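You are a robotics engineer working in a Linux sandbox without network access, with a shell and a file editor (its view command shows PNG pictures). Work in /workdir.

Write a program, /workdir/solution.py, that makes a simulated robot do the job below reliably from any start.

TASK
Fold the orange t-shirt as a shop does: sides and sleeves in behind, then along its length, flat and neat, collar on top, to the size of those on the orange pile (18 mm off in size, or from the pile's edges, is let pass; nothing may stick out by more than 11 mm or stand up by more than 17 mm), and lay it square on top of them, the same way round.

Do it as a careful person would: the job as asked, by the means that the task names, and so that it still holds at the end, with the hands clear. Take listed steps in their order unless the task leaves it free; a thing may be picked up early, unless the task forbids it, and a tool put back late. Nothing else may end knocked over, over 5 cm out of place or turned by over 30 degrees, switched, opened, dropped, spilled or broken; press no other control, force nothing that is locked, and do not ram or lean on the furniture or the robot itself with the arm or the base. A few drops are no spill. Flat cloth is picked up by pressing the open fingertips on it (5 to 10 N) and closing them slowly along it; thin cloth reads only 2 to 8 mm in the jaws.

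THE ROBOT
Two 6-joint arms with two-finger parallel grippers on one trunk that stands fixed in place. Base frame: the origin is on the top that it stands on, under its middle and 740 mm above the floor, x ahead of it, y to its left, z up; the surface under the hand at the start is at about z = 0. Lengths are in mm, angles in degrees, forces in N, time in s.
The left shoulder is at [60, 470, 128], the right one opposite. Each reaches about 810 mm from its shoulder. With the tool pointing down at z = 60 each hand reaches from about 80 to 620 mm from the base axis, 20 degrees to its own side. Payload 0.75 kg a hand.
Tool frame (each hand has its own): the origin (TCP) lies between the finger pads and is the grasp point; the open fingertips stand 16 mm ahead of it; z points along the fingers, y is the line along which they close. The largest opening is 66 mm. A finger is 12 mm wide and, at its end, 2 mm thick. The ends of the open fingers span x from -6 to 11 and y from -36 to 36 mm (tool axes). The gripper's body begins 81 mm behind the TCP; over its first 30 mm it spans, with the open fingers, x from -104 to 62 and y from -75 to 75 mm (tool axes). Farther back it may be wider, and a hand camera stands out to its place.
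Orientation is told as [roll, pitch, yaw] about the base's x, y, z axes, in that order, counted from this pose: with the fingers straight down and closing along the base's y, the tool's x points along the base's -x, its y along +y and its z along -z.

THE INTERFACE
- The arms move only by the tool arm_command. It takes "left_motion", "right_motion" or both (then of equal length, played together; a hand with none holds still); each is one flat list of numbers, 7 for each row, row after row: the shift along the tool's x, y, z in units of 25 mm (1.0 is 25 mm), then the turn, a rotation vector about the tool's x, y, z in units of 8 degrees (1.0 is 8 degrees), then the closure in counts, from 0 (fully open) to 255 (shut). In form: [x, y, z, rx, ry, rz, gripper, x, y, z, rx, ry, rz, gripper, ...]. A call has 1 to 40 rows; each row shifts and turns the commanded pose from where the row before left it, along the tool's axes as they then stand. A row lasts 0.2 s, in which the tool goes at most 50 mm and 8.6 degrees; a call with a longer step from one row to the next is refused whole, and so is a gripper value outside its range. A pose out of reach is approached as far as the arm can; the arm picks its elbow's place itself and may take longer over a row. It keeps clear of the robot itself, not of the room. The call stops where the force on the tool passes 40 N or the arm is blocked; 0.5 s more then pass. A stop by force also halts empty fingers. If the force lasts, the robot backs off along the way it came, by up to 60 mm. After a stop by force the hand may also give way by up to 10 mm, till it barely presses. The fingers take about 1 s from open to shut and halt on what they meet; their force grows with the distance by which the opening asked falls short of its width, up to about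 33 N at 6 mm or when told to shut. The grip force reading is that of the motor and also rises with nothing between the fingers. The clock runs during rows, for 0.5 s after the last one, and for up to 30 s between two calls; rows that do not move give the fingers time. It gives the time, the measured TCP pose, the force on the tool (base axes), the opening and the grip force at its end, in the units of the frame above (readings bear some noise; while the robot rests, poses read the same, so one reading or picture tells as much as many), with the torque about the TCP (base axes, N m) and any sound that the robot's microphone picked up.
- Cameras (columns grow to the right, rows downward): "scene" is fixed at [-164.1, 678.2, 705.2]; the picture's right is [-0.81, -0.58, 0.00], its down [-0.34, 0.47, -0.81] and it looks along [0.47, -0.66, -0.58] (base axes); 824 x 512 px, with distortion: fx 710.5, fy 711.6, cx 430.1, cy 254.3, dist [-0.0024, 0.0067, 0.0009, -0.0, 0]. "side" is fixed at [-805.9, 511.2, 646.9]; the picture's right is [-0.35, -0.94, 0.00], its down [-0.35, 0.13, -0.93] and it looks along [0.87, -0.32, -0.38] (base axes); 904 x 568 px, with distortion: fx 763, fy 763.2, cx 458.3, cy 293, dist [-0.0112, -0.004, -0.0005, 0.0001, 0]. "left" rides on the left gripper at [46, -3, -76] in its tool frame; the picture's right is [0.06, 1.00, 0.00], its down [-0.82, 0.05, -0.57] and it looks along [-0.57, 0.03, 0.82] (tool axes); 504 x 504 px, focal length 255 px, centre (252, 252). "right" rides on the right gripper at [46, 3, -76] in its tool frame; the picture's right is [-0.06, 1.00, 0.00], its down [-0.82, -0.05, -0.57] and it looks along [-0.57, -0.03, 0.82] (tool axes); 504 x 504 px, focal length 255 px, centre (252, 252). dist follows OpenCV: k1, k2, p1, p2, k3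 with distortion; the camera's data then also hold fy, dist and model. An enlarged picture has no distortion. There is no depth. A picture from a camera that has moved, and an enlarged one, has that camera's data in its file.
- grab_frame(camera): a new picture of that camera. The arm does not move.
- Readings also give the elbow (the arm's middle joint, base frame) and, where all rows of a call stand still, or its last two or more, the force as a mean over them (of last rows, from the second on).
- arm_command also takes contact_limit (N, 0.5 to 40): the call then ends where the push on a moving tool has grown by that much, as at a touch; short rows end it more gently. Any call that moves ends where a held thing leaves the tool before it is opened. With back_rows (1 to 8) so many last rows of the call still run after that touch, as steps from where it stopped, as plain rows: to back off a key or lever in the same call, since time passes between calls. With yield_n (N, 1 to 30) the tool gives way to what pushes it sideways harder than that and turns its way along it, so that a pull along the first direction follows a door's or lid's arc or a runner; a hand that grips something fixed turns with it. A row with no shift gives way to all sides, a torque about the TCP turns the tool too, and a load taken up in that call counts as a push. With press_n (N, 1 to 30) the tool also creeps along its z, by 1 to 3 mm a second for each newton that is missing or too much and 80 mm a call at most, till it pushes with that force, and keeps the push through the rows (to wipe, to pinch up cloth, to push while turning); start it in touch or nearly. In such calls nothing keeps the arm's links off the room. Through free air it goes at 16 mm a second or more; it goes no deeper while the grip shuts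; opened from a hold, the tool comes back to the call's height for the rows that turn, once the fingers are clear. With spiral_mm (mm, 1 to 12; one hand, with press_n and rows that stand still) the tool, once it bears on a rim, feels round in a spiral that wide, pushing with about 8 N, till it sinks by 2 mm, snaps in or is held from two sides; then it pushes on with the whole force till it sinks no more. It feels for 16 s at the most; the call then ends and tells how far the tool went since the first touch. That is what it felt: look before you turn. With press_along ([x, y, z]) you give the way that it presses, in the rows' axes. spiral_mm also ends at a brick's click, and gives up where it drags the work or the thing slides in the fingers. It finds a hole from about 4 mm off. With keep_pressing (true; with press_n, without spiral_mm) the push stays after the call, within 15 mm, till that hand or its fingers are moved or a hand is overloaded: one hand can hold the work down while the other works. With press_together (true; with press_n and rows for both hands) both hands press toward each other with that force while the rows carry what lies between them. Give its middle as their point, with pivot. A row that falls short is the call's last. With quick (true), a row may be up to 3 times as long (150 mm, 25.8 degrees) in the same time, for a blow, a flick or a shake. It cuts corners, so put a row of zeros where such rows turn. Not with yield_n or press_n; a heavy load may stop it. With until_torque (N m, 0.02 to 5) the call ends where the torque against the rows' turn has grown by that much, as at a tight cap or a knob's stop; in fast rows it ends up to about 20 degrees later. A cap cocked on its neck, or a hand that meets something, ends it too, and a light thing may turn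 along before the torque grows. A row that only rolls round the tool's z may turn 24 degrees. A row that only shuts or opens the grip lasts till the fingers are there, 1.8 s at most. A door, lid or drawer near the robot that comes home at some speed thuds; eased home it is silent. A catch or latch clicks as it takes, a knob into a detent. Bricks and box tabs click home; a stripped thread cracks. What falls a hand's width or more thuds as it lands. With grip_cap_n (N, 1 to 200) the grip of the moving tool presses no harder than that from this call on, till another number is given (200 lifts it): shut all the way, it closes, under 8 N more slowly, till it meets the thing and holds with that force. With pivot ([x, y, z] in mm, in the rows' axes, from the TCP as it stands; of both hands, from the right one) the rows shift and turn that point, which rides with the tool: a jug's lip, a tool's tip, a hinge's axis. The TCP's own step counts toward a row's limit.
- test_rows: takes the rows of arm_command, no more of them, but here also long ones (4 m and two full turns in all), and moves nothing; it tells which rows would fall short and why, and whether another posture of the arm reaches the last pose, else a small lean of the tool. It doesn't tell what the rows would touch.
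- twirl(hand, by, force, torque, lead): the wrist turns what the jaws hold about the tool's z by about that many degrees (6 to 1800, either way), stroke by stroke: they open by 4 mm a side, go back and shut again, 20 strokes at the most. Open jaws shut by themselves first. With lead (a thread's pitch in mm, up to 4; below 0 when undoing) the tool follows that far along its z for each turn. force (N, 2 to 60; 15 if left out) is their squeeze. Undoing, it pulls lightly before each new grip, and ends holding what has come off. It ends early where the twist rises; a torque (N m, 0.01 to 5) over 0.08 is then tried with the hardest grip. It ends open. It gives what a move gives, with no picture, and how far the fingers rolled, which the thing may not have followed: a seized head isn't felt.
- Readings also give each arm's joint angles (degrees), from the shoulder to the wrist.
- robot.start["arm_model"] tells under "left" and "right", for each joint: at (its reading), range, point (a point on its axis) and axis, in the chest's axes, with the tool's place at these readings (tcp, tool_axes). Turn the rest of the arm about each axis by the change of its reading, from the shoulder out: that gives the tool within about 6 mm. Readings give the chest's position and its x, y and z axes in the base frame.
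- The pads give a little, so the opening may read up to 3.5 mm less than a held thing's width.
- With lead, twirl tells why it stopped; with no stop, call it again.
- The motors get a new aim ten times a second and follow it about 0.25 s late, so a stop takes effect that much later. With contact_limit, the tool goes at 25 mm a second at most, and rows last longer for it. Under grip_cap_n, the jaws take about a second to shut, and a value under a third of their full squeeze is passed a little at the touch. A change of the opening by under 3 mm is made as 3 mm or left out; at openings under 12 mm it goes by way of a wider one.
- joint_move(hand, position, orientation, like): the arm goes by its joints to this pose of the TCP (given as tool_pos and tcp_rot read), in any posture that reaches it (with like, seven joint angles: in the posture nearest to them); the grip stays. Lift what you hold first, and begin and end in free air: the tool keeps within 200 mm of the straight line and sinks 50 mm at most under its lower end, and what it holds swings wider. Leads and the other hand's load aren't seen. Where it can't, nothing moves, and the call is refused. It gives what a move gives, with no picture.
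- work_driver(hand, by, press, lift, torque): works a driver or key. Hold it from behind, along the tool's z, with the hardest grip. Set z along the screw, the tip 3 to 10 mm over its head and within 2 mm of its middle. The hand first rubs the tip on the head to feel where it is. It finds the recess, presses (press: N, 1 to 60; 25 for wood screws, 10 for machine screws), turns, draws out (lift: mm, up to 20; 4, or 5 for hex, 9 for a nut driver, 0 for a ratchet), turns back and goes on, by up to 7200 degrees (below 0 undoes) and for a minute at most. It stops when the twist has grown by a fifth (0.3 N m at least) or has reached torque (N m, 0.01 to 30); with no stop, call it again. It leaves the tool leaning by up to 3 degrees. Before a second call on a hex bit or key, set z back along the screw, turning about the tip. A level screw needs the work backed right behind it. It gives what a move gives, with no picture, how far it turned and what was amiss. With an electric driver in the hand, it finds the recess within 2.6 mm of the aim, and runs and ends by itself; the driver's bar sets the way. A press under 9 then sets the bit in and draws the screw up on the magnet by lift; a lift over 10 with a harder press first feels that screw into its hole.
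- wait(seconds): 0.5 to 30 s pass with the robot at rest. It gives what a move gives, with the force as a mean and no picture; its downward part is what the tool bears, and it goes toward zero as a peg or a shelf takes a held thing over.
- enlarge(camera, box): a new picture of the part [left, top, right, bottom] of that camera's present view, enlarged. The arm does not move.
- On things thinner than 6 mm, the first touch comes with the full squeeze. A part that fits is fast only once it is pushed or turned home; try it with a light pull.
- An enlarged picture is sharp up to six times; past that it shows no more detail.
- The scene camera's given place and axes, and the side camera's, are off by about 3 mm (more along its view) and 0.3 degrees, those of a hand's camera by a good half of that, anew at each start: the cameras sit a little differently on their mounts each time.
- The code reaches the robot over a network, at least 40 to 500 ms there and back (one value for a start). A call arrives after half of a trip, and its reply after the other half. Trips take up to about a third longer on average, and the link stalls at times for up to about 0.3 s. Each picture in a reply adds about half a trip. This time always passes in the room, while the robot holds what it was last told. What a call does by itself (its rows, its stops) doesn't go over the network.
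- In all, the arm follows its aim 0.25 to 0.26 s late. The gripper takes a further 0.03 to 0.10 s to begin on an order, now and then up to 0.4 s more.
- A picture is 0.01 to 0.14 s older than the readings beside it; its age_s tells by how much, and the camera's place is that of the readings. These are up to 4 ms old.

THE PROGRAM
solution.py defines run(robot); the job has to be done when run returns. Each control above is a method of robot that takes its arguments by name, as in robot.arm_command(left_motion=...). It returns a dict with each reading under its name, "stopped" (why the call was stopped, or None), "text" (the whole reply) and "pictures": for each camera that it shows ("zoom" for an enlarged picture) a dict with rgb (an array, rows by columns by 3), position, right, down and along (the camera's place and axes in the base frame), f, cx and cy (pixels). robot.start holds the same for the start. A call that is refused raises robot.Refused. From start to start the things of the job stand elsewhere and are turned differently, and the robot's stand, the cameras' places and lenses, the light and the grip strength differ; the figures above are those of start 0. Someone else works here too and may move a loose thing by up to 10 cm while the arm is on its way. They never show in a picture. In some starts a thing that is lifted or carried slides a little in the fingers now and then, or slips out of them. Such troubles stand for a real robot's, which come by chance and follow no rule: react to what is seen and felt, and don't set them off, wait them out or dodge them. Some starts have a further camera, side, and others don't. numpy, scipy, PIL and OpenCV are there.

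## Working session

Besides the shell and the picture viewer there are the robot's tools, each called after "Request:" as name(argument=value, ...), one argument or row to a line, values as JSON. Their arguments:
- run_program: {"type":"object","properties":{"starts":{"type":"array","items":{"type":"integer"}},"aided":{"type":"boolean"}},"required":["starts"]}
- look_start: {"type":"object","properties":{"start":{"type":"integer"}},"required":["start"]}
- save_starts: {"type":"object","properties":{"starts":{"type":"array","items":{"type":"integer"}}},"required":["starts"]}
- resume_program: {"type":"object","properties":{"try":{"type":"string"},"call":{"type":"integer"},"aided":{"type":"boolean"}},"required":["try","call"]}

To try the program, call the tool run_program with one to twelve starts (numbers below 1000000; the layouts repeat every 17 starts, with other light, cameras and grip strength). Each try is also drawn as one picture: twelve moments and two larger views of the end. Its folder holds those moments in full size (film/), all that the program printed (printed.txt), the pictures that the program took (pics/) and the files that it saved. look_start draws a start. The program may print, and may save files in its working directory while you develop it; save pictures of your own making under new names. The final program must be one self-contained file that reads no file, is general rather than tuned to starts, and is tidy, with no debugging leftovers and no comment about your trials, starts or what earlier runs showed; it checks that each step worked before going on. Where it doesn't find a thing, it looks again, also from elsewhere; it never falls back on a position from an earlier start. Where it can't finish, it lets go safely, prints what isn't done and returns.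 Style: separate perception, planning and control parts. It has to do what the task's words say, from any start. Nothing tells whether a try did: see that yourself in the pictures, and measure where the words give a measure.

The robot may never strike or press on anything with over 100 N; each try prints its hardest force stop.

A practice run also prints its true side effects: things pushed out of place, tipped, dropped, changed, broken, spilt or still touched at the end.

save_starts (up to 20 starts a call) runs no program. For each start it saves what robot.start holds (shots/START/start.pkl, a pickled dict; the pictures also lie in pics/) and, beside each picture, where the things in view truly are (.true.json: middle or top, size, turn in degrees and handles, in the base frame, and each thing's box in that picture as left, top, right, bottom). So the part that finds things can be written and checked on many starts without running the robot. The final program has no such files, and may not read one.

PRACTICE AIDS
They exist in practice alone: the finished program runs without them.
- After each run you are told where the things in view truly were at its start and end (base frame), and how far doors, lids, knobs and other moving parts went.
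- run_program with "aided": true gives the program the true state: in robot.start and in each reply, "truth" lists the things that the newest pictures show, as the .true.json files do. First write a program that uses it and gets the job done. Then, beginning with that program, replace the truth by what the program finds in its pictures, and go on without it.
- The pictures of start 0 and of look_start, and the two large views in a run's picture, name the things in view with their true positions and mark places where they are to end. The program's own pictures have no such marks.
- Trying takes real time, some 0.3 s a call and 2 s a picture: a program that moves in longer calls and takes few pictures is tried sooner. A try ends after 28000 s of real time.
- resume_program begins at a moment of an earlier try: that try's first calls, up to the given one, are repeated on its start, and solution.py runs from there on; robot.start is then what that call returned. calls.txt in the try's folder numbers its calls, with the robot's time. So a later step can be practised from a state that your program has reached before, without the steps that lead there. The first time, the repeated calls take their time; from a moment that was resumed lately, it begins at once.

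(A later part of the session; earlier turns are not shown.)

```bash
cd /workdir; cat src/52_routes.py src/57_moves.py src/75_skills.py
```

```text
# =============================================================================
# Planning: where to hold the shirt, and the fingertips' routes
# =============================================================================

SIDE_ALLOWANCE = 7.0                         # a fold comes to lie so far outside the pinches that made it
WAIST_ALLOWANCE = 32.0                       # the same for the thick fold across the strip
TAUT = 4.0                                   # each hand draws so much outward to keep the cloth between them straight


@dataclass(frozen=True)
class Touch:
    """How the fingers pinch cloth up and let it go."""
    opening: float = 33.0
    force: float = 10.0
    rows: int = 4                            # the time that they take to shut
    height: float = 12.0                     # at which they let go ...
    release: float = 36.0                    # ... by opening so far ...
    stroke: float = 0.0                      # ... and drawing on by so much, which smooths the edge


@dataclass(frozen=True, eq=False)
class Hold:
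    """Two places in the pattern by which the shirt is taken up, and how it is laid down from them."""
    grips: np.ndarray
    way: np.ndarray                          # the direction in which the hands draw it out
    depth: float                             # how far it hangs down
    closing: float                           # the fingers close along this bearing in the pattern ...
    leeway: float                            # ... give or take so much
    touch: Touch = Touch()
    run_ups: tuple = (60.0, 15.0)            # how far its lower end is drawn along the table, the best first
    speed: float = 45.0


def pair(along, across):
    return np.array([(along, across), (along, -across)])


def on_crease(along, side):
    return np.array([along, side * (half_width(along) - SIDE_ALLOWANCE)])


BY_SLEEVES = Hold(pair(111.0, 236.0), np.array([1.0, 0.0]), 353.0, 0.0, 75.0)
BY_HEM = Hold(pair(-221.0, 153.0), np.array([-1.0, 0.0]), 463.0, 0.0, 30.0, Touch(height=7.0, release=20.0, stroke=35.0))
BY_SIDE = {side: Hold(np.array([on_crease(203.0, side), on_crease(-230.0, side)]), np.array([0.0, side]), SLEEVE_TIP[1] + 100.0,
                      90.0, 15.0, Touch(height=14.0, release=30.0), (80.0, 45.0, 15.0), 40.0) for side in (1, -1)}
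BY_WAIST = Hold(pair(3.0, STRIP_WIDTH / 2 - 36.0), np.array([-1.0, 0.0]), 247.0, 0.0, 15.0,
                Touch(opening=66.0, force=12.0, rows=7, height=22.0, release=30.0), (40.0, 15.0), 36.0)
FLAP_DEPTH = SLEEVE_TIP[1] - 100.0


@dataclass
class Grasp:
    """Where a hold's grips lie on the table, and the bearing along which the fingers close there."""
    hold: Hold
    points: np.ndarray
    closing: float
    face_up: bool = True                     # how the shirt should lie after it is laid by this grasp
    more_leeway: float = 0.0                 # beyond that of the hold
    more_depth: float = 0.0

    def pinches(self, hand):
        """The pinches for both hands, when `hand` takes the first grip."""
        return {who: Pinch(point, self.closing, self.hold.leeway + self.more_leeway) for who, point in self.tips(hand).items()}

    def tips(self, hand):
        return dict(zip((hand, OTHER[hand]), self.points))

    def turned_over(self):
        return replace(self, points=self.points[::-1], face_up=not self.face_up)


def grasp_at(top, hold, frame, places, face_up=True):
    closing = bearing(frame.ahead) + hold.closing
    return Grasp(hold, np.array([fingers_fit(top, place, closing, hold.touch.opening) for place in places]), closing, face_up)


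def tip_pinch(top, place, pointing):
    closing = bearing(pointing) + 90.0
    return Pinch(fingers_fit(top, place - 14.0 * pointing, closing, Touch.opening), closing, 90.0)


def corner_pinches(top):
    """Pinches at the corners of a heap, each with a score for how well its corner stands out."""
    outline = Outline.of(top)
    sharp, pointing = outline.sharpness()
    score = 0.5 * sharp + norm(outline.points - outline.points.mean(0)) - 1000 * ~outline.real
    return [(score[k], tip_pinch(top, outline.points[k], pointing[k]))
            for k in np.nonzero(score == ndimage.maximum_filter1d(score, 15, mode="wrap"))[0]]


def tail_pinch(top, held):
    """The pinch at the end of the cloth that is farthest from where it is held."""
    outline = Outline.of(top)
    sharp, pointing = outline.sharpness()
    k = (norm(outline.points - held[:2]) + 0.15 * sharp - 1000 * ~outline.real).argmax()
    return tip_pinch(top, outline.points[k], pointing[k])


def spreading_grasps(seen, last_hold):
    """The grasps that bring the shirt nearer to lying flat with its front up, each with a cost for the steps left after it.

    The shirt is turned over by its sleeves, since turning it by the hem leaves the hem folded back.
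    A narrow hem is taken only after the sleeves, since the shirt may else be folded along its length.
    """
    grasps = []
    hem = seen.hem if seen.hem and (seen.hem.width > 315.0 or last_hold is BY_SLEEVES) else None
    if hem:
        along, across = BY_HEM.grips[0]
        grasp = grasp_at(seen.top, BY_HEM, hem, hem.point(*pair(along, across + hem.width / 2 - HEM_CORNER[1]).T), seen.face_up)
        onward = 0.0 if seen.face_up else 90.0
        grasps += [(onward, grasp), (onward + 20.0, replace(grasp, more_leeway=60.0))]
    frame = seen.collar or hem
    tips = [seen.matcher.sleeve_tip(frame, side) for side in (1, -1)] if frame else [None]
    if all(tip is not None for tip in tips):
        inward = (BY_SLEEVES.grips - pair(*SLEEVE_TIP)) @ frame.axes()
        sleeves = grasp_at(seen.top, BY_SLEEVES, frame, tips + inward, seen.face_up)
        sleeves.more_depth = np.clip(frame.local(sleeves.points)[:, 0].max() - BY_SLEEVES.grips[0, 0], 0.0, 45.0)
        grasps += [(35.0 if grasp.face_up else 80.0, grasp) for grasp in (sleeves, sleeves.turned_over())]
    return grasps


def side_grasp(top, strip, side):
    """The grasp along the crease that is still to be made on this side of a strip."""
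    hem, shoulder = (cloth_ends(top, strip, on_crease(along, side)[1])[end] for end, along in enumerate((HEM_CORNER[0], SHOULDER_END[0])))
    return grasp_at(top, BY_SIDE[side], strip, [strip.point(*on_crease(along, side)) for along in (shoulder - 17.0, hem + 12.0)])


def waist_grasp(top, strip):
    return grasp_at(top, BY_WAIST, strip, strip.point(*(BY_WAIST.grips + pair(0.0, (strip.width - STRIP_WIDTH) / 2)).T))


def laying_routes(tips, ends, way, depth, run_up, floor=0.0, peel=None, lift=14, descent=10):
    """Routes that lift the cloth till it hangs free, then draw it along `way` while they lower it to `ends`.

    With `peel` the hands first rise to the full height while they go along that vector.
    Returns the routes, and how far the line between the hands has turned at each of their points.
    """
    hands, way = list(tips), at_height(way, 0.0)
    first, last = np.array([tips[hand] for hand in hands]), np.array([ends[hand] for hand in hands])
    start, end = first.mean(0), last.mean(0)
    first_arm, last_arm = first[0] - start, last[0] - end
    top = at_height(end - way * (depth + run_up), floor + depth + 30.0)
    share = np.linspace(0.0, 1.0, lift + 1)
    if peel is None:
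        rising = start + (top - start) * np.column_stack([share, share, np.sin(share * np.pi / 2)])
        turning = ease(share * 1.15)
    else:
        peeled = at_height(start[:2] + peel, depth)
        rising = np.vstack([np.linspace(start, peeled, lift // 2 + 1),
                            peeled + (top - peeled) * np.column_stack([share, share, ease(2.5 * share)])[2::2]])
        turning = np.r_[np.zeros(lift // 2 + 1), ease(share[2::2])]
    middle = np.vstack([rising, np.linspace(top, end, descent + 1)[1:]])
    facing = SIDE[hands[0]] * 90.0
    turn_by = (wrap(bearing(last_arm) - facing) - wrap(bearing(first_arm) - facing)) * (len(hands) - 1)
    turns = np.r_[turning, np.ones(descent)] * turn_by
    settled = ease(np.arange(len(middle)) / 5.0)
    length = norm(first_arm[:2]) + settled * (norm(last_arm[:2]) - norm(first_arm[:2]))
    arms = at_height(heading(bearing(first_arm) + turns) * length[:, None], first_arm[2] + settled * (last_arm[2] - first_arm[2]))
    return {hand: middle + sign * arms for hand, sign in zip(hands, (1, -1))}, turns


def tucking_routes(tips, way, height, count=8):
    """Routes that lift a crease till the flap beyond it hangs free, and lay it back with the flap underneath."""
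    middle, routes = np.mean(list(tips.values()), 0), {}
    for hand, tip in tips.items():
        taut = tip + TAUT * unit(tip - middle)
        top = taut + at_height(-way * FLAP_DEPTH, FLAP_DEPTH)
        routes[hand] = np.vstack([np.linspace(tip, top, count + 1), np.linspace(top, at_height(taut, height), count + 1)[1:]])
    return routes


# =============================================================================
# Planning: whole moves
# =============================================================================

NEAR_ENOUGH = 22.0                           # to the place to which the pile is slid
CREEP = 3.0


def plan_drawing_out(hand, tip, posture, line, pile):
    """The path on which one hand lifts the cloth till it hangs free and draws it out along a line."""
    end = at_height(line.point(HANGING_LENGTH, 0.0), 75.0)
    routes, _ = laying_routes({hand: tip}, {hand: end}, line.ahead, HANGING_LENGTH, run_up=0.0)
    turns = ease(np.linspace(0, 1.6, len(routes[hand]))) * wrap(bearing(end - SHOULDER[hand]) - posture[1]) * 0.7
    return plan_carry(routes, {hand: posture}, turns, pile)[0]


def plan_shaking_out(starts, span, frame, site):
    """The paths on which both hands lift the cloth, taut between them, and lay it out in a frame."""
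    tips, postures = ({hand: start[k] for hand, start in starts.items()} for k in (0, 1))
    across = left_of(frame.ahead) * np.sign(frame.ahead[0]) * (span / 2 + TAUT)
    ends = {hand: site.above(frame.centre + SIDE[hand] * across, 10.0) for hand in HANDS}
    for run_up in (70.0, 25.0):
        routes, turns = laying_routes(tips, ends, frame.ahead, 360.0, run_up)
        paths, cost = plan_carry(routes, postures, turns, site.pile)
        if cost < AWKWARD:
            break
    return paths


def plan_lay(grasp, hand, middle, ahead, pile, floor=0.0, peels=(None,)):
    """Paths that take the shirt up and draw it out till the hands are either side of `middle`; None if the arms can't."""
    hold, axes = grasp.hold, np.array([ahead, left_of(ahead)])
    span, line = norm(grasp.points[0] - grasp.points[1]), hold.grips[0] - hold.grips[1]
    slack = np.clip(norm(line) - span, 0.0, 16.0) if hold is BY_HEM else 0.0
    arm = unit(line) @ axes * ((span + slack) / 2 + (TAUT / 2 if hold is BY_WAIST else TAUT))
    ends = {who: at_height(middle + way * arm, floor + hold.touch.height) for who, way in ((hand, 1), (OTHER[hand], -1))}
    for run_up, peel in itertools.product(hold.run_ups, peels):
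        routes, turns = laying_routes(grasp.tips(hand), ends, hold.way @ axes, hold.depth + grasp.more_depth, run_up, floor, peel)
        paths, cost = plan_pinch_and_carry(grasp.pinches(hand), routes, turns, pile)
        trace("lay plan", run_up, cost, turns[-1])  #dev
        if cost < AWKWARD:
            return paths
    return None


def plan_lay_in_frame(grasp, hand, goal, pile):
    return plan_lay(grasp, hand, goal.point(*grasp.hold.grips.mean(0) - 6.0 * grasp.hold.way), goal.ahead, pile)


def plan_tuck(grasp, hand, strip, pile):
    """Paths that fold a side in where the shirt lies; None if the arms can't."""
    routes = tucking_routes(grasp.tips(hand), grasp.hold.way @ strip.axes(), grasp.hold.touch.height)
    paths, cost = plan_pinch_and_carry(grasp.pinches(hand), routes, 0.0, pile)
    trace("tuck plan", cost)  #dev
    return paths if cost < AWKWARD else None


def plan_stacking(grasp, hand, strip, pile, home):
    """Paths that lift the strip by its waist and lay it, doubled, on the pile; None if the arms can't.

    They allow for the shirt's creeping ahead a little when the pile is slid home.
    """
    back = home.centre - pile.centre
    middle = pile.point(WAIST_ALLOWANCE - PACKET_LENGTH / 2, 0.0) - CREEP * unit(back) * (norm(back) > NEAR_ENOUGH)
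    peels = [part * BY_WAIST.depth * strip.ahead for part in (0.8, 0.4, 0.0)]
    return plan_lay(grasp, hand, middle, pile.ahead, pile, PILE_HEIGHT, peels)


def plan_drag(pile, goal, height, count=13):
    """The hand and the path that slide the pile to the goal, or half way, under the open fingertips; None if there is no way."""
    leans, best = np.arange(-45.0, 46.0, 3.75), (np.inf,)
    for shift in np.outer([1.0, 0.5], goal.centre - pile.centre):
        for hand, grip, spin in itertools.product(HANDS, np.mgrid[-50:51:25.0, -40:41:40.0].reshape(2, -1).T, np.arange(0.0, 360.0, 22.5)):
            tips = at_height(np.linspace(0.0, shift, count) + pile.point(*grip), height)
            costs = pinch_cost(hand, tips[:, None], np.full((count, len(leans)), spin), np.tile(leans, (count, 1)))
            lead = grip @ pile.axes() - 15.0 * unit(shift)
            cost = costs.min(1).max() + (dot(lead, unit(shift)) / 50.0) ** 2 + (dot(lead, left_of(unit(shift))) / 25.0) ** 2
            if cost < best[0]:
                lean = ndimage.gaussian_filter1d(leans[costs.argmin(1)], 1.0, mode="nearest")
                best = cost, hand, Path(*fingertip_pose(tips, heading(spin) * lean[:, None], np.full(count, spin)))
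        trace("drag plan", best[0], shift)  #dev
        if len(best) > 1:
            return best[1:]
    return None


def home_between(found, now):
    """Where a pile that has shifted since it was found is to end: between both places, unless someone has put it well aside."""
    back = found.centre - now.centre
    return replace(now, centre=now.centre + back / 2) if norm(back) < 60.0 else now


class Handler:
    """What the hands can do with cloth: look at it, pinch it, carry it and let it go."""
    HOVER = 24.0

    def __init__(self, rig):
        self.rig = rig
        self.lookouts = Lookouts(rig.calibration)
        self.holding = set()

    def look_at(self, points, used, rounds=1, facing=UP):
        """Pictures of these points by the hands in `used`, from postures that differ from those listed there."""
        rig, hands, seen, views = self.rig, list(used), np.zeros(len(points)), []
        for _ in range(rounds):
            goals = {}
            for hand in hands:
                joints, seen = self.lookouts.choose(hand, points, facing, seen, rig.joints(hand), used[hand])
                used[hand].append(joints)
                goals[hand] = forward(hand, joints)
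            with suppress(Trouble):
                rig.travel(goals, closure={hand: OPEN for hand in hands}, rest=1)
            views += [rig.look(hand) for hand in hands]
        return views

    def look_round(self, pile, used):
        """Pictures of the pile's top and, from outside, of its edges."""
        places = replace(pile, length=pile.length + 50.0, width=pile.width + 50.0).covering(60.0)
        local = pile.local(places)
        outward = np.sign(local) * (np.abs(local) > PILE_SIZE / 2) @ pile.axes()
        return self.look_at(at_height(places, PILE_HEIGHT), used, 3, unit(at_height(outward, 0.6)))

    def start_of(self, hand):
        """A hand's fingertips, and its tilt and spin, from which its next path begins."""
        tcp, axes = self.rig.target(hand)
        return tcp + TIP * axes[:, 2], tilt_and_spin(axes)

    def aim_error(self, hand, pose):
        return pose[0] + TIP * pose[1][:, 2] - self.rig.tip(hand)

    def press(self, poses, opening, force):
        """Set the open fingertips down on the cloth in these poses, and press with this force."""
        rig = self.rig
        goals = {hand: (tcp + 60.0 * UP, axes) for hand, (tcp, axes) in poses.items()}
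        for hand in set(HANDS) - set(poses) - self.holding:
            goals[hand] = parked(hand)
        rig.travel(goals, closure={hand: closure_for(opening) for hand in poses})
        rig.follow({hand: straight_path(rig.target(hand), (tcp + self.HOVER * UP, axes)) for hand, (tcp, axes) in poses.items()},
                   speed=25.0)
        rig.shift({hand: self.aim_error(hand, pose) + pressing_offset(hand, *pose, force) for hand, pose in poses.items()}, speed=12.0)
        for _ in range(3):
            excess = {hand: rig.pressure(hand) - force for hand in poses}
            amends = {hand: np.clip(excess[hand], -8.0, 12.0) * compliance(hand, poses[hand][0]) * UP
                      for hand in poses if not -2.5 < excess[hand] < 6.0}
            if not amends:
                break
            rig.shift(amends, speed=12.0, rest=1)

    def pat(self, hand, pose):
        """Press the cloth down with the open fingertips."""
        self.press({hand: pose}, 36.0, 10.0)
        self.rig.shift({hand: 70.0 * UP}, speed=25.0)

    def drag(self, hand, path, force):
        """Slide the pile along under the open fingertips, and make up for how far the soft arm trails."""
        rig = self.rig
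        self.press({hand: (path.tcp[0], path.axes[0])}, FULL_OPENING, force)
        depth = rig.target(hand)[0][2] - path.tcp[0, 2]
        rig.follow({hand: Path(path.tcp + depth * UP, path.axes)}, speed=22.0, turning=6.0, press_n=force - 3.0)
        lag = self.aim_error(hand, (path.tcp[-1], path.axes[-1])) * [1, 1, 0]
        trace("dragged", lag, rig.pressure(hand))  #dev
        if norm(lag) > 9.0:
            rig.shift({hand: lag + min(norm(lag), 15.0) * unit(lag)}, speed=15.0, press_n=force - 3.0)
            trace("dragged on", self.aim_error(hand, (path.tcp[-1], path.axes[-1])), rig.pressure(hand))  #dev
        rig.shift({hand: 75.0 * UP}, speed=25.0)

    def pinch(self, poses, touch=Touch()):
        """Pinch up the cloth in these poses; raises Trouble if a hand stays empty."""
        self.press(poses, touch.opening, touch.force)
        force = {hand: self.rig.pressure(hand) for hand in poses}  #dev
        self.holding |= set(poses)
        self.rig.fingers({hand: SHUT for hand in poses}, touch.rows)
        trace("pinched", *[x for h in poses for x in (h, self.aim_error(h, poses[h]), self.rig.gap(h), tilt_and_spin(poses[h][1])[0], force[h])])  #dev
        self.check_hold()

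    def empty(self):
        """The hands that should hold cloth and don't."""
        return sorted(hand for hand in self.holding if self.rig.gap(hand) < 0.8)

    def check_hold(self):
        if self.empty():
            raise Trouble("the %s hand holds no cloth" % self.empty()[0])

    def carry(self, paths, speed):
        self.rig.follow(paths, speed=speed)
        self.check_hold()

    def lay(self, paths, hold, frame):
        """Pinch the cloth at the start of these paths, carry it along them and let it go at their end, in this frame."""
        self.pinch({hand: (path.tcp[0], path.axes[0]) for hand, path in paths.items()}, hold.touch)
        self.carry(paths, hold.speed)
        if hold not in (BY_SLEEVES, BY_HEM):
            self.rig.shift({hand: self.aim_error(hand, (path.tcp[-1], path.axes[-1])) for hand, path in paths.items()}, speed=10.0, rest=1)
        trace("placed", *[x for h, p in paths.items() for x in (h, self.rig.tip(h), self.aim_error(h, (p.tcp[-1], p.axes[-1])), tilt_and_spin(p.axes[-1])[0], self.rig.pressure(h))])  #dev
        self.let_go(list(paths), hold.touch.release, hold.touch.stroke * hold.way @ frame.axes())

    def let_go(self, hands, opening=Touch.release, stroke=np.zeros(2)):
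        """Open the fingers, draw them off the cloth along a vector, and rise."""
        self.rig.fingers({hand: closure_for(opening) for hand in hands}, rows=3)
        self.holding -= set(hands)
        paths = {}
        for hand in hands:
            tip, (tilt, spin) = self.start_of(hand)
            route = tip + at_height(np.outer([0.0, 0.5, 1.0, 1.0, 1.0], stroke), np.array([0.0, 1.0, 3.0, 35.0, 70.0]))
            paths[hand] = carry_path(hand, route, spin, tilt, None, wish=tilt)[0]
        self.rig.follow(paths, speed=25.0)

    def put_down(self):
        """Lower whatever the hands still hold towards the middle of the table, let it go, and lift them clear."""
        for hand in sorted(HANDS, key=lambda hand: (hand in self.holding, self.rig.gap(hand))):
            tip, (tilt, spin) = self.start_of(hand)
            with suppress(Trouble):
                if hand in self.holding and hand not in self.empty() and tip[2] > 110.0:
                    route = np.linspace(tip, at_height(MIDDLE + [0.0, SIDE[hand] * 110.0], 85.0), 15)
                    self.rig.follow({hand: carry_path(hand, route, spin, tilt, None)[0]}, speed=35.0)
            with suppress(Trouble):
                if hand in self.holding or tip[2] < 110.0:
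                    self.let_go([hand])
                if tip[2] > 110.0:
                    self.rig.travel({hand: parked(hand)})
        self.holding.clear()


def compliance(hand, place):
    """By how many mm the soft arm gives for each newton with which it presses on this place."""
    return (norm((place - SHOULDER[hand])[:2]) / 570.0) ** 2


def pressing_offset(hand, tcp, axes, force):
    """Where to aim from a place on the table so that the soft arm, which slides outward, presses on that place."""
    lean = np.sqrt(max(1 - axes[2, 2] ** 2, 0.0))
    touch = 1.6 + lean * (11.0 if axes[2, 0] < 0 else 6.0)
    return at_height(-0.3 * force * unit((tcp - SHOULDER[hand])[:2]), touch - force * compliance(hand, tcp))


def parked(hand):
    """A pose on the hand's own side, out of the other one's way."""
    return np.array([330.0, SIDE[hand] * 450.0, 260.0]), TOOL_DOWN
```

```bash
cd /workdir; cat src/55_site.py src/70_rig.py
```

```text
# =============================================================================
# Planning: where to lay the cloth
# =============================================================================

MIDDLE = np.array([330.0, 0.0])              # of the table that both hands reach
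RELAYING = 3.0                               # the cost of moving the shirt in its first fold
HANGING_LENGTH = 555.0                       # of the shirt from one corner


class Reach:
    """How hard a place is for a hand: about the lean in degrees that it takes at the table, over 60 if it's too far."""
    HEIGHTS = np.arange(10.0, 611.0, 120.0)
    CLOSING_STEP = 15.0

    def __init__(self):
        self.grid = Grid((-200.0, -700.0), (900.0, 700.0), 20.0)
        self.strain = np.array([self._layer(z) for z in self.HEIGHTS])
        self.pinching = np.array([self._pinch_layer(closing) for closing in np.arange(0.0, 180.0, self.CLOSING_STEP)])

    def _pinch_layer(self, closing):
        lean, spin = (part.ravel() for part in np.meshgrid(np.arange(-52.5, 53.0, 7.5), [closing - 90.0, closing + 90.0]))
        points, cost = at_height(self.grid.points(), 0.0), np.full(self.grid.shape, np.inf)
        near = (norm(points - SHOULDER["left"]) < 800) & (points[..., 0] > 0)
        cost[near] = pinch_cost("left", points[near][:, None], spin, lean).min(1)
        return np.minimum(cost, 60.0 + 0.3 * ndimage.distance_transform_edt(np.isinf(cost)) * self.grid.step)

    def pinch(self, hand, points, closing, leeway):
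        """The cost of pinches at these points that close along these bearings, give or take `leeway`."""
        column, row = np.moveaxis(self.grid.to_pixels(points[..., :2] * [1, SIDE[hand]]), -1, 0)
        costs = []
        for off in np.arange(-leeway, leeway + 1.0, self.CLOSING_STEP):
            layer = np.round(SIDE[hand] * (closing + off) / self.CLOSING_STEP) % len(self.pinching)
            costs.append(ndimage.map_coordinates(self.pinching, [layer, row, column], order=1, mode="nearest") + (off / 30.0) ** 2)
        return np.min(costs, 0)

    def _layer(self, z):
        tips = at_height(self.grid.points(), z)
        outward = bearing(tips - SHOULDER["left"])
        most = np.interp(z, [10.0, 250.0, 450.0], [60.0, 95.0, 115.0])
        strain = np.full(self.grid.shape, np.nan)
        for lean, aside in itertools.product(np.linspace(0.0, most, 13), (0, -35, 35, -70, 70, 180)):
            todo = np.isnan(strain) & (norm(tips - SHOULDER["left"]) < 830)
            axes = leaned(heading(outward[todo] + aside) * lean, outward[todo])
            tcp = tips[todo] - TIP * axes[..., 2]
            able = joint_slack(inverse("left", tcp, axes) * [1, 1, 1, 1, 1, 0]) > 1.5
            able[able] = clearance(tcp[able], axes[able]) > 6
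            strain[todo] = np.where(able, lean * 60.0 / most, np.nan)
        beyond = ndimage.distance_transform_edt(np.isnan(strain)) * self.grid.step
        return np.where(np.isnan(strain), 58.0 + 0.5 * beyond, strain)

    def __call__(self, hand, points):
        column, row = np.moveaxis(self.grid.to_pixels(points[..., :2] * [1, SIDE[hand]]), -1, 0)
        level = (points[..., 2] - self.HEIGHTS[0]) / (self.HEIGHTS[1] - self.HEIGHTS[0])
        return ndimage.map_coordinates(self.strain, [level, row, column], order=1, mode="nearest")


def crossed_arms(line):
    """A cost for the bearing from the right hand to the left one."""
    return (np.maximum(np.abs(wrap(line - 90.0)) - 70.0, 0) / 15.0) ** 2


class Placements:
    """Many ways to lay a frame on the table, to be costed all at once."""

    def __init__(self, reach, centres, angles):
        self.reach = reach
        self.centre, self.angle = np.repeat(centres, len(angles), 0), np.tile(angles, len(centres))
        self.ahead = heading(self.angle)

    def points(self, local):
        """Points given as (along, across, height), for every placement."""
        along, across, height = np.asarray(local, float).T
        flat = self.centre[:, None] + along[:, None] * self.ahead[:, None] + across[:, None] * left_of(self.ahead)[:, None]
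        return at_height(flat, height)

    def best(self, cost):
        index = cost.argmin()
        return shirt_frame(self.centre[index], self.angle[index]), cost[index]

    def distance(self, frame):
        return norm(self.centre - frame.centre) + 200.0 * norm(self.ahead - frame.ahead)

    def strain(self, hand, local):
        """The cost of reaching all of these points."""
        need = self.reach(hand, self.points(local)).max(1)
        return (need / 40.0) ** 4 + (np.maximum(need - 52.0, 0) / 3.0) ** 2

    def crossing(self, hand, grips):
        """The cost of crossed arms when `hand` has the first of two grips."""
        return crossed_arms(self.angle + bearing(SIDE[hand] * (grips[0] - grips[1])))

    def drawing(self, hand, grips, way, depth, floor=0.0):
        """The cost of drawing out cloth along `way` that `hand` holds at the first grip, the other hand at the second."""
        return self.crossing(hand, grips) + sum(
            self.strain(who, [(*(grip - way * part * depth), floor + 20 + part * depth) for part in (0, 0.5, 1)]) / 2
            for who, grip in zip((hand, OTHER[hand]), grips))


class Site:
    """The free part of the table, and the best places on it for each job."""

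    def __init__(self, table, pile, home, reach):
        self.table, self.pile, self.home, self.reach = table, pile, home, reach
        self.grid = Grid((-400.0, -800.0), (1100.0, 800.0), 10.0)
        points = self.grid.points()
        self.to_edge = depth_inside(table, points)
        self.to_stand = np.min([norm(points) - 48.0] + [norm(points - SHOULDER[hand][:2]) - 110.0 for hand in HANDS], 0)
        self.to_things = np.minimum(self.to_stand, -depth_inside(pile.corners(), points))
        self.placements = Placements(reach, np.mgrid[130:620:16.0, -320:321:16.0].reshape(2, -1).T, np.arange(0.0, 360.0, 7.5))
        self.on_left = "left" if pile.ahead[0] > 0 else "right"      # the hand that has the shirt's left over the pile

    def above(self, place, gap):
        """The point this far above whatever lies at a place."""
        on_pile = depth_inside(self.pile.corners(30.0), place) > 0
        return at_height(place, gap + on_pile * (PILE_HEIGHT + 6.0))

    def room_for(self, centres):
        """The room that the pile would have at these places, from the robot's stand and the table's edge."""
        rim = centres[..., None, :] + self.pile.covering(25.0) - self.pile.centre
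        return np.minimum(self.grid.sample(self.to_stand, rim) - 22.0, self.grid.sample(self.to_edge, rim) - 10.0).min(-1)

    def sliding_cost(self, start, ends):
        """A cost for lack of room to slide the pile straight from one place to these others."""
        room = np.min([self.room_for(start + part * (ends - start)) for part in (0.25, 0.5, 0.75, 1.0)], 0)
        return (np.minimum(room - min(self.room_for(start), 0.0), 0.0) / 4.0) ** 2

    def parking(self, cloth):
        """The pile at a place on its own side where it leaves room to spread the shirt, which now lies at these places."""
        pile, side = self.pile, np.sign(self.home.centre[1])
        centres = np.vstack([pile.centre, np.mgrid[250:560:15.0, 300:560:15.0].reshape(2, -1).T * [1, side]])
        shifts = centres - pile.centre
        cost = norm((centres - [400.0, 540.0 * side]) / [120.0, 60.0]) ** 2 + 7.0 * (norm(shifts) > 0)
        swept = np.abs(pile.local(cloth - np.linspace(0.0, shifts, 5)[:, :, None])) - PILE_SIZE / 2
        gap = swept.max(-1).min(-1, initial=15.0)
        cost += self.sliding_cost(pile.centre, centres) + ((gap.min(0) - gap[0]) / 10.0) ** 2
        return replace(pile, centre=centres[cost.argmin()])

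    def crowding(self, points, from_things, from_edge):
        """A cost for points that are nearer than this to things or to the table's edge."""
        near = np.maximum(from_things - self.grid.sample(self.to_things, points), 0).max(-1)
        over = np.maximum(from_edge - self.grid.sample(self.to_edge, points), 0).max(-1)
        return (near / 15.0) ** 2 + (over / 15.0) ** 2

    def cloth_cost(self, along=(-np.inf, np.inf), across=(-np.inf, np.inf), from_things=18.0):
        """The cost of crowding the part of the flat shirt that lies within these limits."""
        cloth = np.vstack([PATTERN.points[::10], PATTERN_POLYGON, 0.7 * PATTERN.points[::16], 0.3 * PATTERN.points[::48]])
        cloth = np.clip(cloth, *np.array([along, across]).T)
        return self.crowding(self.placements.points(at_height(cloth, 0.0)), from_things, -5.0)

    @cache
    def taking_cost(self, hold, hand):
        """How ill each placement suits this hold, with `hand` at its first grip."""
        cost = self.placements.crossing(hand, hold.grips)
        for who, grip in zip((hand, OTHER[hand]), hold.grips):
            points = self.placements.points([at_height(grip, 0.0)])
            cost = cost + self.reach.pinch(who, points[:, 0], self.placements.angle + hold.closing, hold.leeway)
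            cost = cost + self.crowding(points, 45.0, 35.0)
        return cost

    @cache
    def laying_cost(self, hold, hand):
        """How ill each placement suits laying the shirt there by this hold, and the steps that follow."""
        cost = self.placements.drawing(hand, hold.grips, hold.way, hold.depth + 20.0)
        if hold is BY_SLEEVES:
            onward = [self.taking_cost(BY_HEM, who) for who in HANDS]
            return cost + self.cloth_cost(along=(-np.inf, 150.0)) + np.min(onward, 0)
        if hold is BY_HEM:
            onward = [self.taking_cost(side, who) + np.minimum(self.tucking_cost(side, who), self.for_first_fold(side, who)[1])
                      for side in BY_SIDE.values() for who in HANDS]
            return cost + 1.5 * self.cloth_cost(across=(-235.0, 235.0)) + np.min(onward, 0)
        return cost + self.finishing_cost(hold)

    @cache
    def tucking_cost(self, hold, hand):
        """The cost of folding the first side in where the shirt lies."""
        return self.placements.drawing(hand, hold.grips, hold.way, FLAP_DEPTH) + self.finishing_cost(hold)

    @cache
    def finishing_cost(self, first):
        """How ill each placement suits the steps after the fold that this hold makes."""
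        side = int(first.way[1])
        second = BY_SIDE[-side]
        tucking = [self.taking_cost(second, hand) + self.placements.drawing(hand, second.grips, second.way, FLAP_DEPTH) for hand in HANDS]
        across = sorted((side * PACKET_WIDTH / 2, -side * 235.0))
        return 2.0 * self.cloth_cost(across=across) + np.min(tucking, 0) + self.strip_cost()

    @cache
    def strip_cost(self):
        """How ill each placement suits the last fold, with the pile moved beside it."""
        places = self.placements
        cost = self.taking_cost(BY_WAIST, self.on_left) + 2.0 * self.cloth_cost(across=(-PACKET_WIDTH / 2, PACKET_WIDTH / 2))
        cost = cost + places.drawing(self.on_left, BY_WAIST.grips, BY_WAIST.way / 2, BY_WAIST.depth)
        cost = cost + (wrap(places.angle - bearing(self.pile.ahead)) / 60.0) ** 2
        good = np.argsort(cost)[:2500]
        strips = Box(places.centre[good, None], places.ahead[good, None], SHIRT_LENGTH + 20.0, PACKET_WIDTH + 20.0)
        staging = np.full(len(cost), 200.0)
        staging[good] = self.staging_costs(strips).min(1)
        return cost + staging

    def suits_waist(self, strip):
        """Whether both hands can pinch the waist of a strip that comes to lie about here."""
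        for shift, turned in itertools.product(20.0 * heading([0.0, 90.0, 180.0, 270.0]), (-4.0, 4.0)):
            grasp = Grasp(BY_WAIST, at_height(strip.point(*BY_WAIST.grips.T) + shift, 0.0), bearing(strip.ahead) + turned)
            if not any(cost < 30.0 for cost, _ in pinch_pairs(grasp.pinches(self.on_left), self.pile)):
                return False
        return True

    @cache
    def for_first_fold(self, hold, hand):
        """The best place to lay the shirt by a side, of those where its waist can be pinched later, and its cost."""
        cost = self.laying_cost(hold, hand)
        for _ in range(25):
            goal, least = self.placements.best(cost)
            if self.suits_waist(goal):
                return goal, least + RELAYING
            cost = cost + IMPOSSIBLE * (self.placements.distance(goal) < 35.0)
        return goal, IMPOSSIBLE

    @cache
    def stagings(self):
        """The best places for the pile to have the shirt laid on it with both hands: middles and costs."""
        pile = self.pile
        centres = np.vstack([pile.centre, np.mgrid[120:620:15.0, -375:376:15.0].reshape(2, -1).T])
        grips = pair(WAIST_ALLOWANCE - PACKET_LENGTH / 2, BY_WAIST.grips[0, 1])
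        places = Placements(self.reach, centres, [bearing(pile.ahead)])
        cost = 2.0 * places.drawing(self.on_left, grips, BY_WAIST.way, BY_WAIST.depth + 30.0, PILE_HEIGHT)
        for end in (pile.centre, self.home.centre):
            cost += self.sliding_cost(end, centres) + norm(centres - end) / 300.0 + (norm(centres - end) > 0)
        best = np.argsort(cost)[:400]
        return centres[best], cost[best]

    def staging_costs(self, strip):
        """The costs of those places when the pile has to get there past a strip."""
        centres, cost = self.stagings()
        room = np.min([strip.gap(replace(self.pile, centre=centres + part * (self.pile.centre - centres))) for part in (0, 0.25, 0.55)], 0)
        return cost + (np.maximum(20.0 - room, 0) / 6.0) ** 2

    def stagings_beside(self, strip, count=5):
        """The pile at the best of those places that differ, the best first."""
        centres, cost = self.stagings()[0], self.staging_costs(strip)
        for _ in range(count):
            best = centres[cost.argmin()]
            yield replace(self.pile, centre=best)
            cost = cost + IMPOSSIBLE * (norm(centres - best) < 40.0)

    def grasp_cost(self, grasp, hand):
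        cost = sum(pinch.cost(who, self.pile) for who, pinch in grasp.pinches(hand).items())
        return cost + crossed_arms(bearing(SIDE[hand] * (grasp.points[0] - grasp.points[1]))) + self.crowding(grasp.points, 25.0, 15.0)

    def for_shaking_out(self, span, depth=350.0):
        """Where to lay cloth held at two far corners: their middle and the way to draw it."""
        places, half = self.placements, span / 2
        cloth = [(0, across, 0) for across in np.linspace(-half, half, 7)]
        cloth += [(-part * depth, across * half, 0) for part in (0.35, 0.7, 1.0) for across in np.linspace(-1, 1, 5) * (1.05 - 0.45 * part)]
        cost = self.crowding(places.points(cloth), 15.0, -20.0) / 1.5 + self.crowding(places.points(at_height(pair(0.0, half), 0.0)), 55.0, 10.0)
        cost += self.crowding(places.points([(-0.85 * depth, across, 0) for across in (-170, 0, 170)]), 40.0, 35.0) / 2
        cost += np.min([places.strain(hand, [(-10, half, 10), (-300, 130, 10)]) + places.strain(OTHER[hand], [(-10, -half, 10), (-300, -130, 10)])
                        + places.drawing(hand, pair(0.0, half), np.array([1.0, 0.0]), depth) for hand in HANDS], 0)
        return places.best(cost)[0]

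    def for_drawing_out(self, hand):
        """Where to draw out cloth that hangs from one hand: the place of its tail and the way to go."""
        places, run = self.placements, HANGING_LENGTH
        cost = places.strain(hand, [(0, 0, run + 30), (run / 2, 0, run / 2 + 50), (run, 0, 80)]) / 2
        cost += places.strain(OTHER[hand], [(-20, 0, 10), (60, 60, 10), (60, -60, 10), (140, 0, 10)]) * 3
        cost += self.crowding(places.points([(along, 0, 0) for along in (0, 80, 160)]), 110.0, 100.0) / 6
        cost += self.crowding(places.points([(along, 0, 0) for along in np.linspace(200, run, 5)]), 50.0, 60.0) / 40
        cost += 2.0 * (1 - SIDE[hand] * places.ahead[:, 1]) ** 2
        return places.best(cost)[0]

# =============================================================================
# Control
# =============================================================================

OPEN, SHUT = 0, 255
JOINT_FRICTION = 3.2                         # N; it shows as an upward force on a hand that moves down


def closure_for(opening):
    return int(round(255 * (1 - opening / FULL_OPENING)))


def stepped(pose, row):
    tcp, axes = pose
    return tcp + axes @ row[:3], axes @ from_rotvec(row[3:6])


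class Rig:
    """The two arms and the cameras, in true (calibrated) coordinates."""

    def __init__(self, robot):
        self.robot = robot
        self.reading = robot.start
        self.calibration = Calibration(robot.start)
        self.aim = {hand: read_pose(robot.start, hand) for hand in HANDS}
        self.closure = {hand: closure_for(min(self.gap(hand), FULL_OPENING)) for hand in HANDS}

    def gap(self, hand):
        return self.reading[hand + "_finger_gap"]

    def pressure(self, hand):
        """The force with which a hand that has come down presses on what is under it."""
        return self.reading[hand + "_wrist_force"][2] - JOINT_FRICTION

    def joints(self, hand):
        return inverse(hand, *read_pose(self.reading, hand)) + self.calibration.joint_offsets(hand)

    def pose(self, hand):
        return forward(hand, self.joints(hand))

    def target(self, hand):
        """The pose that the hand was last told to take."""
        return forward(hand, inverse(hand, *self.aim[hand]) + self.calibration.joint_offsets(hand))

    def tip(self, hand):
        tcp, axes = self.pose(hand)
        return tcp + TIP * axes[:, 2]

    def look(self, camera):
        return View(camera, self.robot.grab_frame(camera=camera)["pictures"][camera], self.calibration)

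    def zoom(self, camera, box):
        reply = self.robot.enlarge(camera=camera, box=[int(edge) for edge in box])
        return View(camera, reply["pictures"]["zoom"], self.calibration)

    def send(self, rows, **options):
        """Play rows (shift, turn and closure for each hand); returns how many were played before the call ended."""
        motions = {hand + "_motion": np.round(np.asarray(part, float) / [25, 25, 25, 8, 8, 8, 1], 5).ravel().tolist()
                   for hand, part in rows.items()}
        try:
            self.reading = self.robot.arm_command(**motions, **options)
        except self.robot.Refused as refusal:
            self.reading = self.robot.wait(seconds=0.5)
            self.aim.update({hand: read_pose(self.reading, hand) for hand in rows})
            raise Trouble("the robot refused a move") from refusal
        aims = {hand: list(itertools.accumulate(part, stepped, initial=self.aim[hand])) for hand, part in rows.items()}
        stopped = self.reading["stopped"]
        ends = [int(row) for row in re.findall(r"(?:stopped in|as the arm can:) row (\d+)", self.reading["text"])]
        played = min(ends + [len(part) for part in rows.values() if not (stopped and ends)],
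                     key=lambda row: sum(norm(aims[hand][row][0] - read_pose(self.reading, hand)[0]) for hand in rows))
        for hand, part in rows.items():
            self.closure[hand] = int(part[played - 1][6])
            rebased = stopped or "press_n" in options or hand + " hand out of reach" in self.reading["text"]
            self.aim[hand] = read_pose(self.reading, hand) if rebased else aims[hand][played]
        if stopped and "held thing" not in stopped:
            raise Trouble("the arms were stopped on their way")
        return played

    def follow(self, paths, speed=45.0, turning=8.0, closure=None, rest=0, **options):
        """Move the hands together along their paths, at most `speed` mm and `turning` degrees a row."""
        count = max(len(path.tcp) for path in paths.values())
        paths = {hand: path.stretched(count) for hand, path in paths.items()}
        effort = np.max([path.effort(speed, turning) for path in paths.values()], 0)
        effort = np.r_[0.0, np.cumsum(effort + 1e-6)]
        steps = np.ones(int(np.ceil(effort[-1] + 0.8 * (effort[-1] > 1.2))))
        steps[[0, -1]] = 0.6
        index = np.r_[np.interp(np.cumsum(steps) / steps.sum() * effort[-1], effort, np.arange(count)), [count - 1.0] * rest]
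        while len(index):
            rows = {}
            for hand, path in paths.items():
                told = self._as_told(hand, path.at(index[:40]))
                rows[hand] = np.column_stack([told, np.full(len(told), (closure or {}).get(hand, self.closure[hand]))])
            longest = max(max(norm(part[:, :3]).max() / 50.0, norm(part[:, 3:6]).max() / 8.6) for part in rows.values())
            index = index[self.send(rows, **options, **({"quick": True} if longest > 0.995 else {})):]

    def _as_told(self, hand, path):
        """The steps, in the tool's own axes, that make the true hand pass through these poses."""
        joints = nearest_joints(hand, path.tcp, path.axes) - self.calibration.joint_offsets(hand)
        joints = nearest_joints(hand, *forward(hand, joints))
        told = straight_path(self.aim[hand]) + Path(*forward(hand, joints))
        before = np.swapaxes(told.axes[:-1], 1, 2)
        return np.column_stack([np.einsum("nij,nj->ni", before, np.diff(told.tcp, axis=0)),
                                to_rotvec(before @ told.axes[1:])])

    def travel(self, goals, closure=None, rest=0):
        """Move empty hands through the air to these poses, one after the other if they would meet."""
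        self.mend_elbows(goals)
        paths = {hand: free_path(hand, self.target(hand), goal, floor=130.0) for hand, goal in goals.items()}
        turns = [list(paths)]
        if len(paths) == 2:
            spheres = {hand: arm_spheres(hand, path.tcp, path.axes) for hand, path in paths.items()}
            if arms_gap(*spheres.values())[3:-3].min() < 5.0:
                first = max(paths, key=lambda hand: min(arms_gap(spheres[hand], spheres[OTHER[hand]][0]).min(),
                                                        arms_gap(spheres[hand][-1], spheres[OTHER[hand]]).min()))
                turns = [[first], [OTHER[first]]]
        for hands in turns:
            self.follow({hand: paths[hand] for hand in hands}, speed=70.0, turning=16.0, closure=closure, rest=rest)
        self.mend_elbows(goals)

    def mend_elbows(self, goals):
        """Take an arm whose elbow has gone past straight to its goal by its joints, with the elbow up again."""
        for _, (hand, goal) in itertools.product(range(3), goals.items()):
            if self.reading[hand + "_joint angles"][3] < ARM_KINK + 2.0:
                joints = nearest_joints(hand, *goal) - self.calibration.joint_offsets(hand)
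                tcp, axes = forward(hand, joints)
                angles = Rotation.from_matrix(axes @ TOOL_DOWN).as_euler("xyz", degrees=True)
                like = np.insert(joints * [-SIDE[hand], 1, 1, -SIDE[hand], 1, -SIDE[hand]], 2, 0.0)
                with suppress(self.robot.Refused):
                    self.reading = self.robot.joint_move(hand=hand, position=tcp.tolist(), orientation=angles.tolist(), like=like.tolist())
                    self.aim[hand] = read_pose(self.reading, hand) if self.reading["stopped"] else (tcp, axes)

    def shift(self, shifts, **options):
        """Move the hands by these vectors without turning them."""
        paths = {}
        for hand, vector in shifts.items():
            tcp, axes = self.target(hand)
            paths[hand] = straight_path((tcp, axes), (tcp + vector, axes))
        self.follow(paths, **options)

    def fingers(self, closures, rows=4):
        """Open or shut the fingers over so many rows, in which the hands all but stand still."""
        steps = np.outer((-1.0) ** np.arange(rows + 1), [0.0, 0.0, 0.6, 0.0, 0.0, 0.0])
        share = np.minimum(np.arange(1, rows + 2) / rows, 1.0)
        ramps = {hand: np.column_stack([steps, np.round(self.closure[hand] + share * (goal - self.closure[hand]))])
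                 for hand, goal in closures.items()}
        if self.send(ramps) < rows:
            self.send({hand: np.r_[np.zeros(6), goal][None] for hand, goal in closures.items()})
```

```bash
cd /workdir; for d in runs/026_start*; do grep -A4 -E "^ *[0-9.]+ +[0-9]* *stack |stack " $d/trace.txt | grep -E "stack|pinched|placed" | cut -c1-220 | sed "s#^#${d##*t} #"; done; python3 dev/mk104.py "dict(inward=48.)" | head -3;  python3 dev/mk104.py "dict()" | head -3
```

```text
103 # stack [[210.6, -47.1, 0.0], [314.0, 15.4, 0.0]] [263.8, -18.4] 121.2 [507.1, 114.8] 146.6
104 # stack [[419.0, 144.9, 0.0], [332.2, 57.4, 0.0]] [373.5, 103.3] -44.8 [290.0, -214.3] 26.7
105 # stack [[160.3, -18.8, 0.0], [274.0, 33.3, 0.0]] [218.4, 4.5] 114.6 [494.5, 122.5] 155.8
107 # stack [[387.0, -161.4, 0.0], [293.7, -88.0, 0.0]] [342.2, -122.3] -128.2 [262.1, 239.7] -170.3
109 # stack [[234.1, -173.9, 0.0], [330.5, -100.9, 0.0]] [284.1, -139.8] 127.1 [459.3, 127.3] 150.7
115 # stack [[442.1, 117.9, 0.0], [346.1, 43.9, 0.0]] [392.3, 83.3] -52.4 [184.4, -194.9] -4.0
116 # stack [[146.6, -32.9, 0.0], [254.2, 17.9, 0.0]] [201.7, -10.2] 115.3 [425.8, 66.4] 108.8
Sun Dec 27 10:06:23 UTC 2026
left in [15 26 35 38 44 60 61 60 60 60 55 44 38] ahead [  0   6  18  37  48  26  -4 -14 -14 -14 -20 -30 -41]
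right in [15 30 41 42 44 47 44 45 49 50 50 50 50] ahead [  0  -2  -9 -10  -9   1  10  12   3   0   0   0   0]
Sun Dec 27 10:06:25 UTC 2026
left in [15 17 17 16 21 44 55 53 49 47 46 38 31] ahead [  0   7  18  36  47  34   4 -12 -19 -23 -26 -36 -40]
right in [15 19 21 21 23 25 18 10 13 17 17 17 17] ahead [ 0 -1  0  0  0  8 19 19  7  0  0  0  0]
```

```bash
cd /workdir; for d in runs/026_start*; do grep -E "dragged|pileat|fetch|park|drag plan" $d/trace.txt | cut -c1-100 | sed "s#^#${d##*t} #"; done | grep -E "^(103|107|115|116|104|105)" | head -150
```

```text
103 # park [400.0, 540.0]
103 # drag plan 0.1 [-117.4, 302.8]
103 # dragged [-9.2, 10.7, 0.0] 9.5
103 # dragged on [8.1, -10.2, 6.2] 8.3
103 # pileat [387.2, 551.6] 148.2 35.3 4
103 # fetch [510.0, 120.0]
103 # drag plan 0.2 [122.8, -431.6]
103 # dragged [-7.4, -8.4, 0.0] 4.5
103 # dragged on [1.0, 6.8, 6.6] 7.7
103 # pileat [507.1, 114.8] 146.6 36.6 4
103 # drag plan 0.1 [10.3, 122.4]
103 # dragged [15.5, 35.2, 0.0] 9.0
103 # dragged on [-3.7, -12.7, 6.5] 10.7
103 # pileat [532.8, 266.0] 146.6 62.3 4
103 # drag plan 0.1 [-15.4, -28.8]
103 # dragged [-15.8, -37.3, 0.0] 8.3
103 # dragged on [2.9, 7.2, 7.1] 7.9
103 # pileat [507.6, 211.6] 146.6 64.7 4
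103 # drag plan 0.1 [9.8, 25.6]
103 # dragged [16.7, 32.9, 0.0] 10.5
103 # dragged on [-3.9, -6.3, 6.2] 9.6
103 # pileat [533.7, 262.4] 146.6 60.7 4
103 # drag plan 0.1 [-16.3, -25.2]
103 # dragged [-16.1, -32.7, 0.0] 10.4
103 # dragged on [3.4, 7.9, 7.5] 8.9
103 # pileat [503.0, 206.9] 146.6 69.2 4
104 # park [460.0, -465.0]
104 # drag plan 0.4 [312.9, -250.3]
104 # dragged [1.2, -10.5, 0.0] 7.6
104 # dragged on [-3.8, 8.1, 4.5] 6.4
104 # pileat [457.6, -475.1] 27.3 33.7 4
104 # fetch [285.0, -210.0]
104 # drag plan 0.1 [-172.6, 265.1]
104 # dragged [-5.4, 5.5, 0.0] 6.2
104 # pileat [290.0, -214.3] 26.7 34.7 4
104 # drag plan 0.4 [-142.9, -0.4]
104 # dragged [-2.4, -7.5, 0.0] 7.9
104 # pileat [158.1, -213.8] 26.7 64.6 4
105 # park [400.0, 540.0]
105 # drag plan 0.1 [-99.2, 178.1]
105 # dragged [-8.3, 11.6, 0.0] 7.9
105 # dragged on [8.2, -12.2, 7.5] 7.4
105 # pileat [389.7, 555.7] 155.8 33.5 4
105 # fetch [495.0, 135.0]
105 # drag plan 0.2 [105.3, -420.7]
105 # dragged [-9.5, -21.8, 0.0] 7.2
105 # dragged on [-1.9, 8.9, 8.7] 6.8
105 # pileat [494.5, 122.5] 155.8 33.5 4
105 # drag plan 0.1 [4.7, 239.4]
105 # dragged [8.7, 35.5, 0.0] 11.0
105 # dragged on [-2.0, -13.3, 9.8] 10.8
105 # pileat [513.5, 387.7] 155.8 69.3 4
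105 # drag plan 0.1 [-14.3, -25.8]
105 # dragged [-8.0, -30.8, 0.0] 8.3
105 # dragged on [3.8, 8.2, 9.3] 11.0
105 # pileat [488.4, 336.1] 155.8 66.9 4
105 # drag plan 0.1 [10.8, 25.8]
105 # dragged [13.8, 27.1, 0.0] 7.9
105 # dragged on [-6.6, -4.8, 9.8] 9.6
105 # pileat [509.3, 374.5] 155.8 70.5 4
107 # park [430.0, 480.0]
107 # drag plan 0.1 [158.8, 208.6]
107 # dragged [1.2, 14.5, 0.0] 9.3
107 # dragged on [-2.4, -14.4, 5.5] 6.6
107 # pileat [432.3, 492.6] -169.4 33.9 4
107 # fetch [270.0, 255.0]
107 # drag plan 0.1 [-162.3, -237.6]
107 # dragged [-11.1, -14.1, 0.0] 6.7
107 # dragged on [8.3, 12.1, 5.5] 6.1
107 # pileat [262.1, 239.7] -170.3 33.9 4
107 # drag plan 0.1 [9.1, 31.7]
107 # dragged [6.8, 14.5, 0.0] 8.1
107 # dragged on [-6.2, -12.3, 5.8] 12.2
107 # pileat [278.2, 285.9] -170.3 67.6 4
115 # park [505.0, -420.0]
115 # drag plan 0.2 [329.9, -208.5]
115 # dragged [0.2, -8.6, 0.0] 6.0
115 # pileat [502.8, -408.7] -3.9 37.9 4
115 # fetch [195.0, -195.0]
115 # drag plan 0.2 [-307.8, 213.7]
115 # dragged [-9.2, 0.1, 0.0] 9.1
115 # dragged on [9.9, -4.5, 5.6] 6.8
115 # pileat [184.4, -194.9] -4.0 34.1 4
116 # park [512.3, 422.1]
116 # pileat [516.1, 431.3] 112.0 34.0 4
116 # fetch [435.0, 75.0]
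116 # drag plan 0.1 [-81.1, -356.3]
116 # dragged [-11.6, -10.4, 0.0] 5.0
116 # dragged on [5.8, 9.6, 4.8] 9.5
116 # pileat [425.8, 66.4] 108.8 36.7 4
116 # drag plan 0.1 [88.3, 360.3]
116 # dragged [9.5, 32.4, 0.0] 6.7
116 # dragged on [-5.4, -12.8, 6.1] 8.8
116 # pileat [536.4, 450.9] 108.8 61.5 4
116 # drag plan 0.1 [-22.2, -24.2]
116 # dragged [-5.9, -27.7, 0.0] 6.9
116 # dragged on [3.2, 3.5, 6.3] 12.4
116 # pileat [503.6, 400.9] 108.8 64.9 4
116 # drag plan 0.1 [10.5, 25.8]
116 # dragged [11.9, 30.8, 0.0] 9.6
116 # dragged on [-8.0, -4.8, 7.2] 8.2
116 # pileat [528.6, 442.7] 108.8 65.1 4
```

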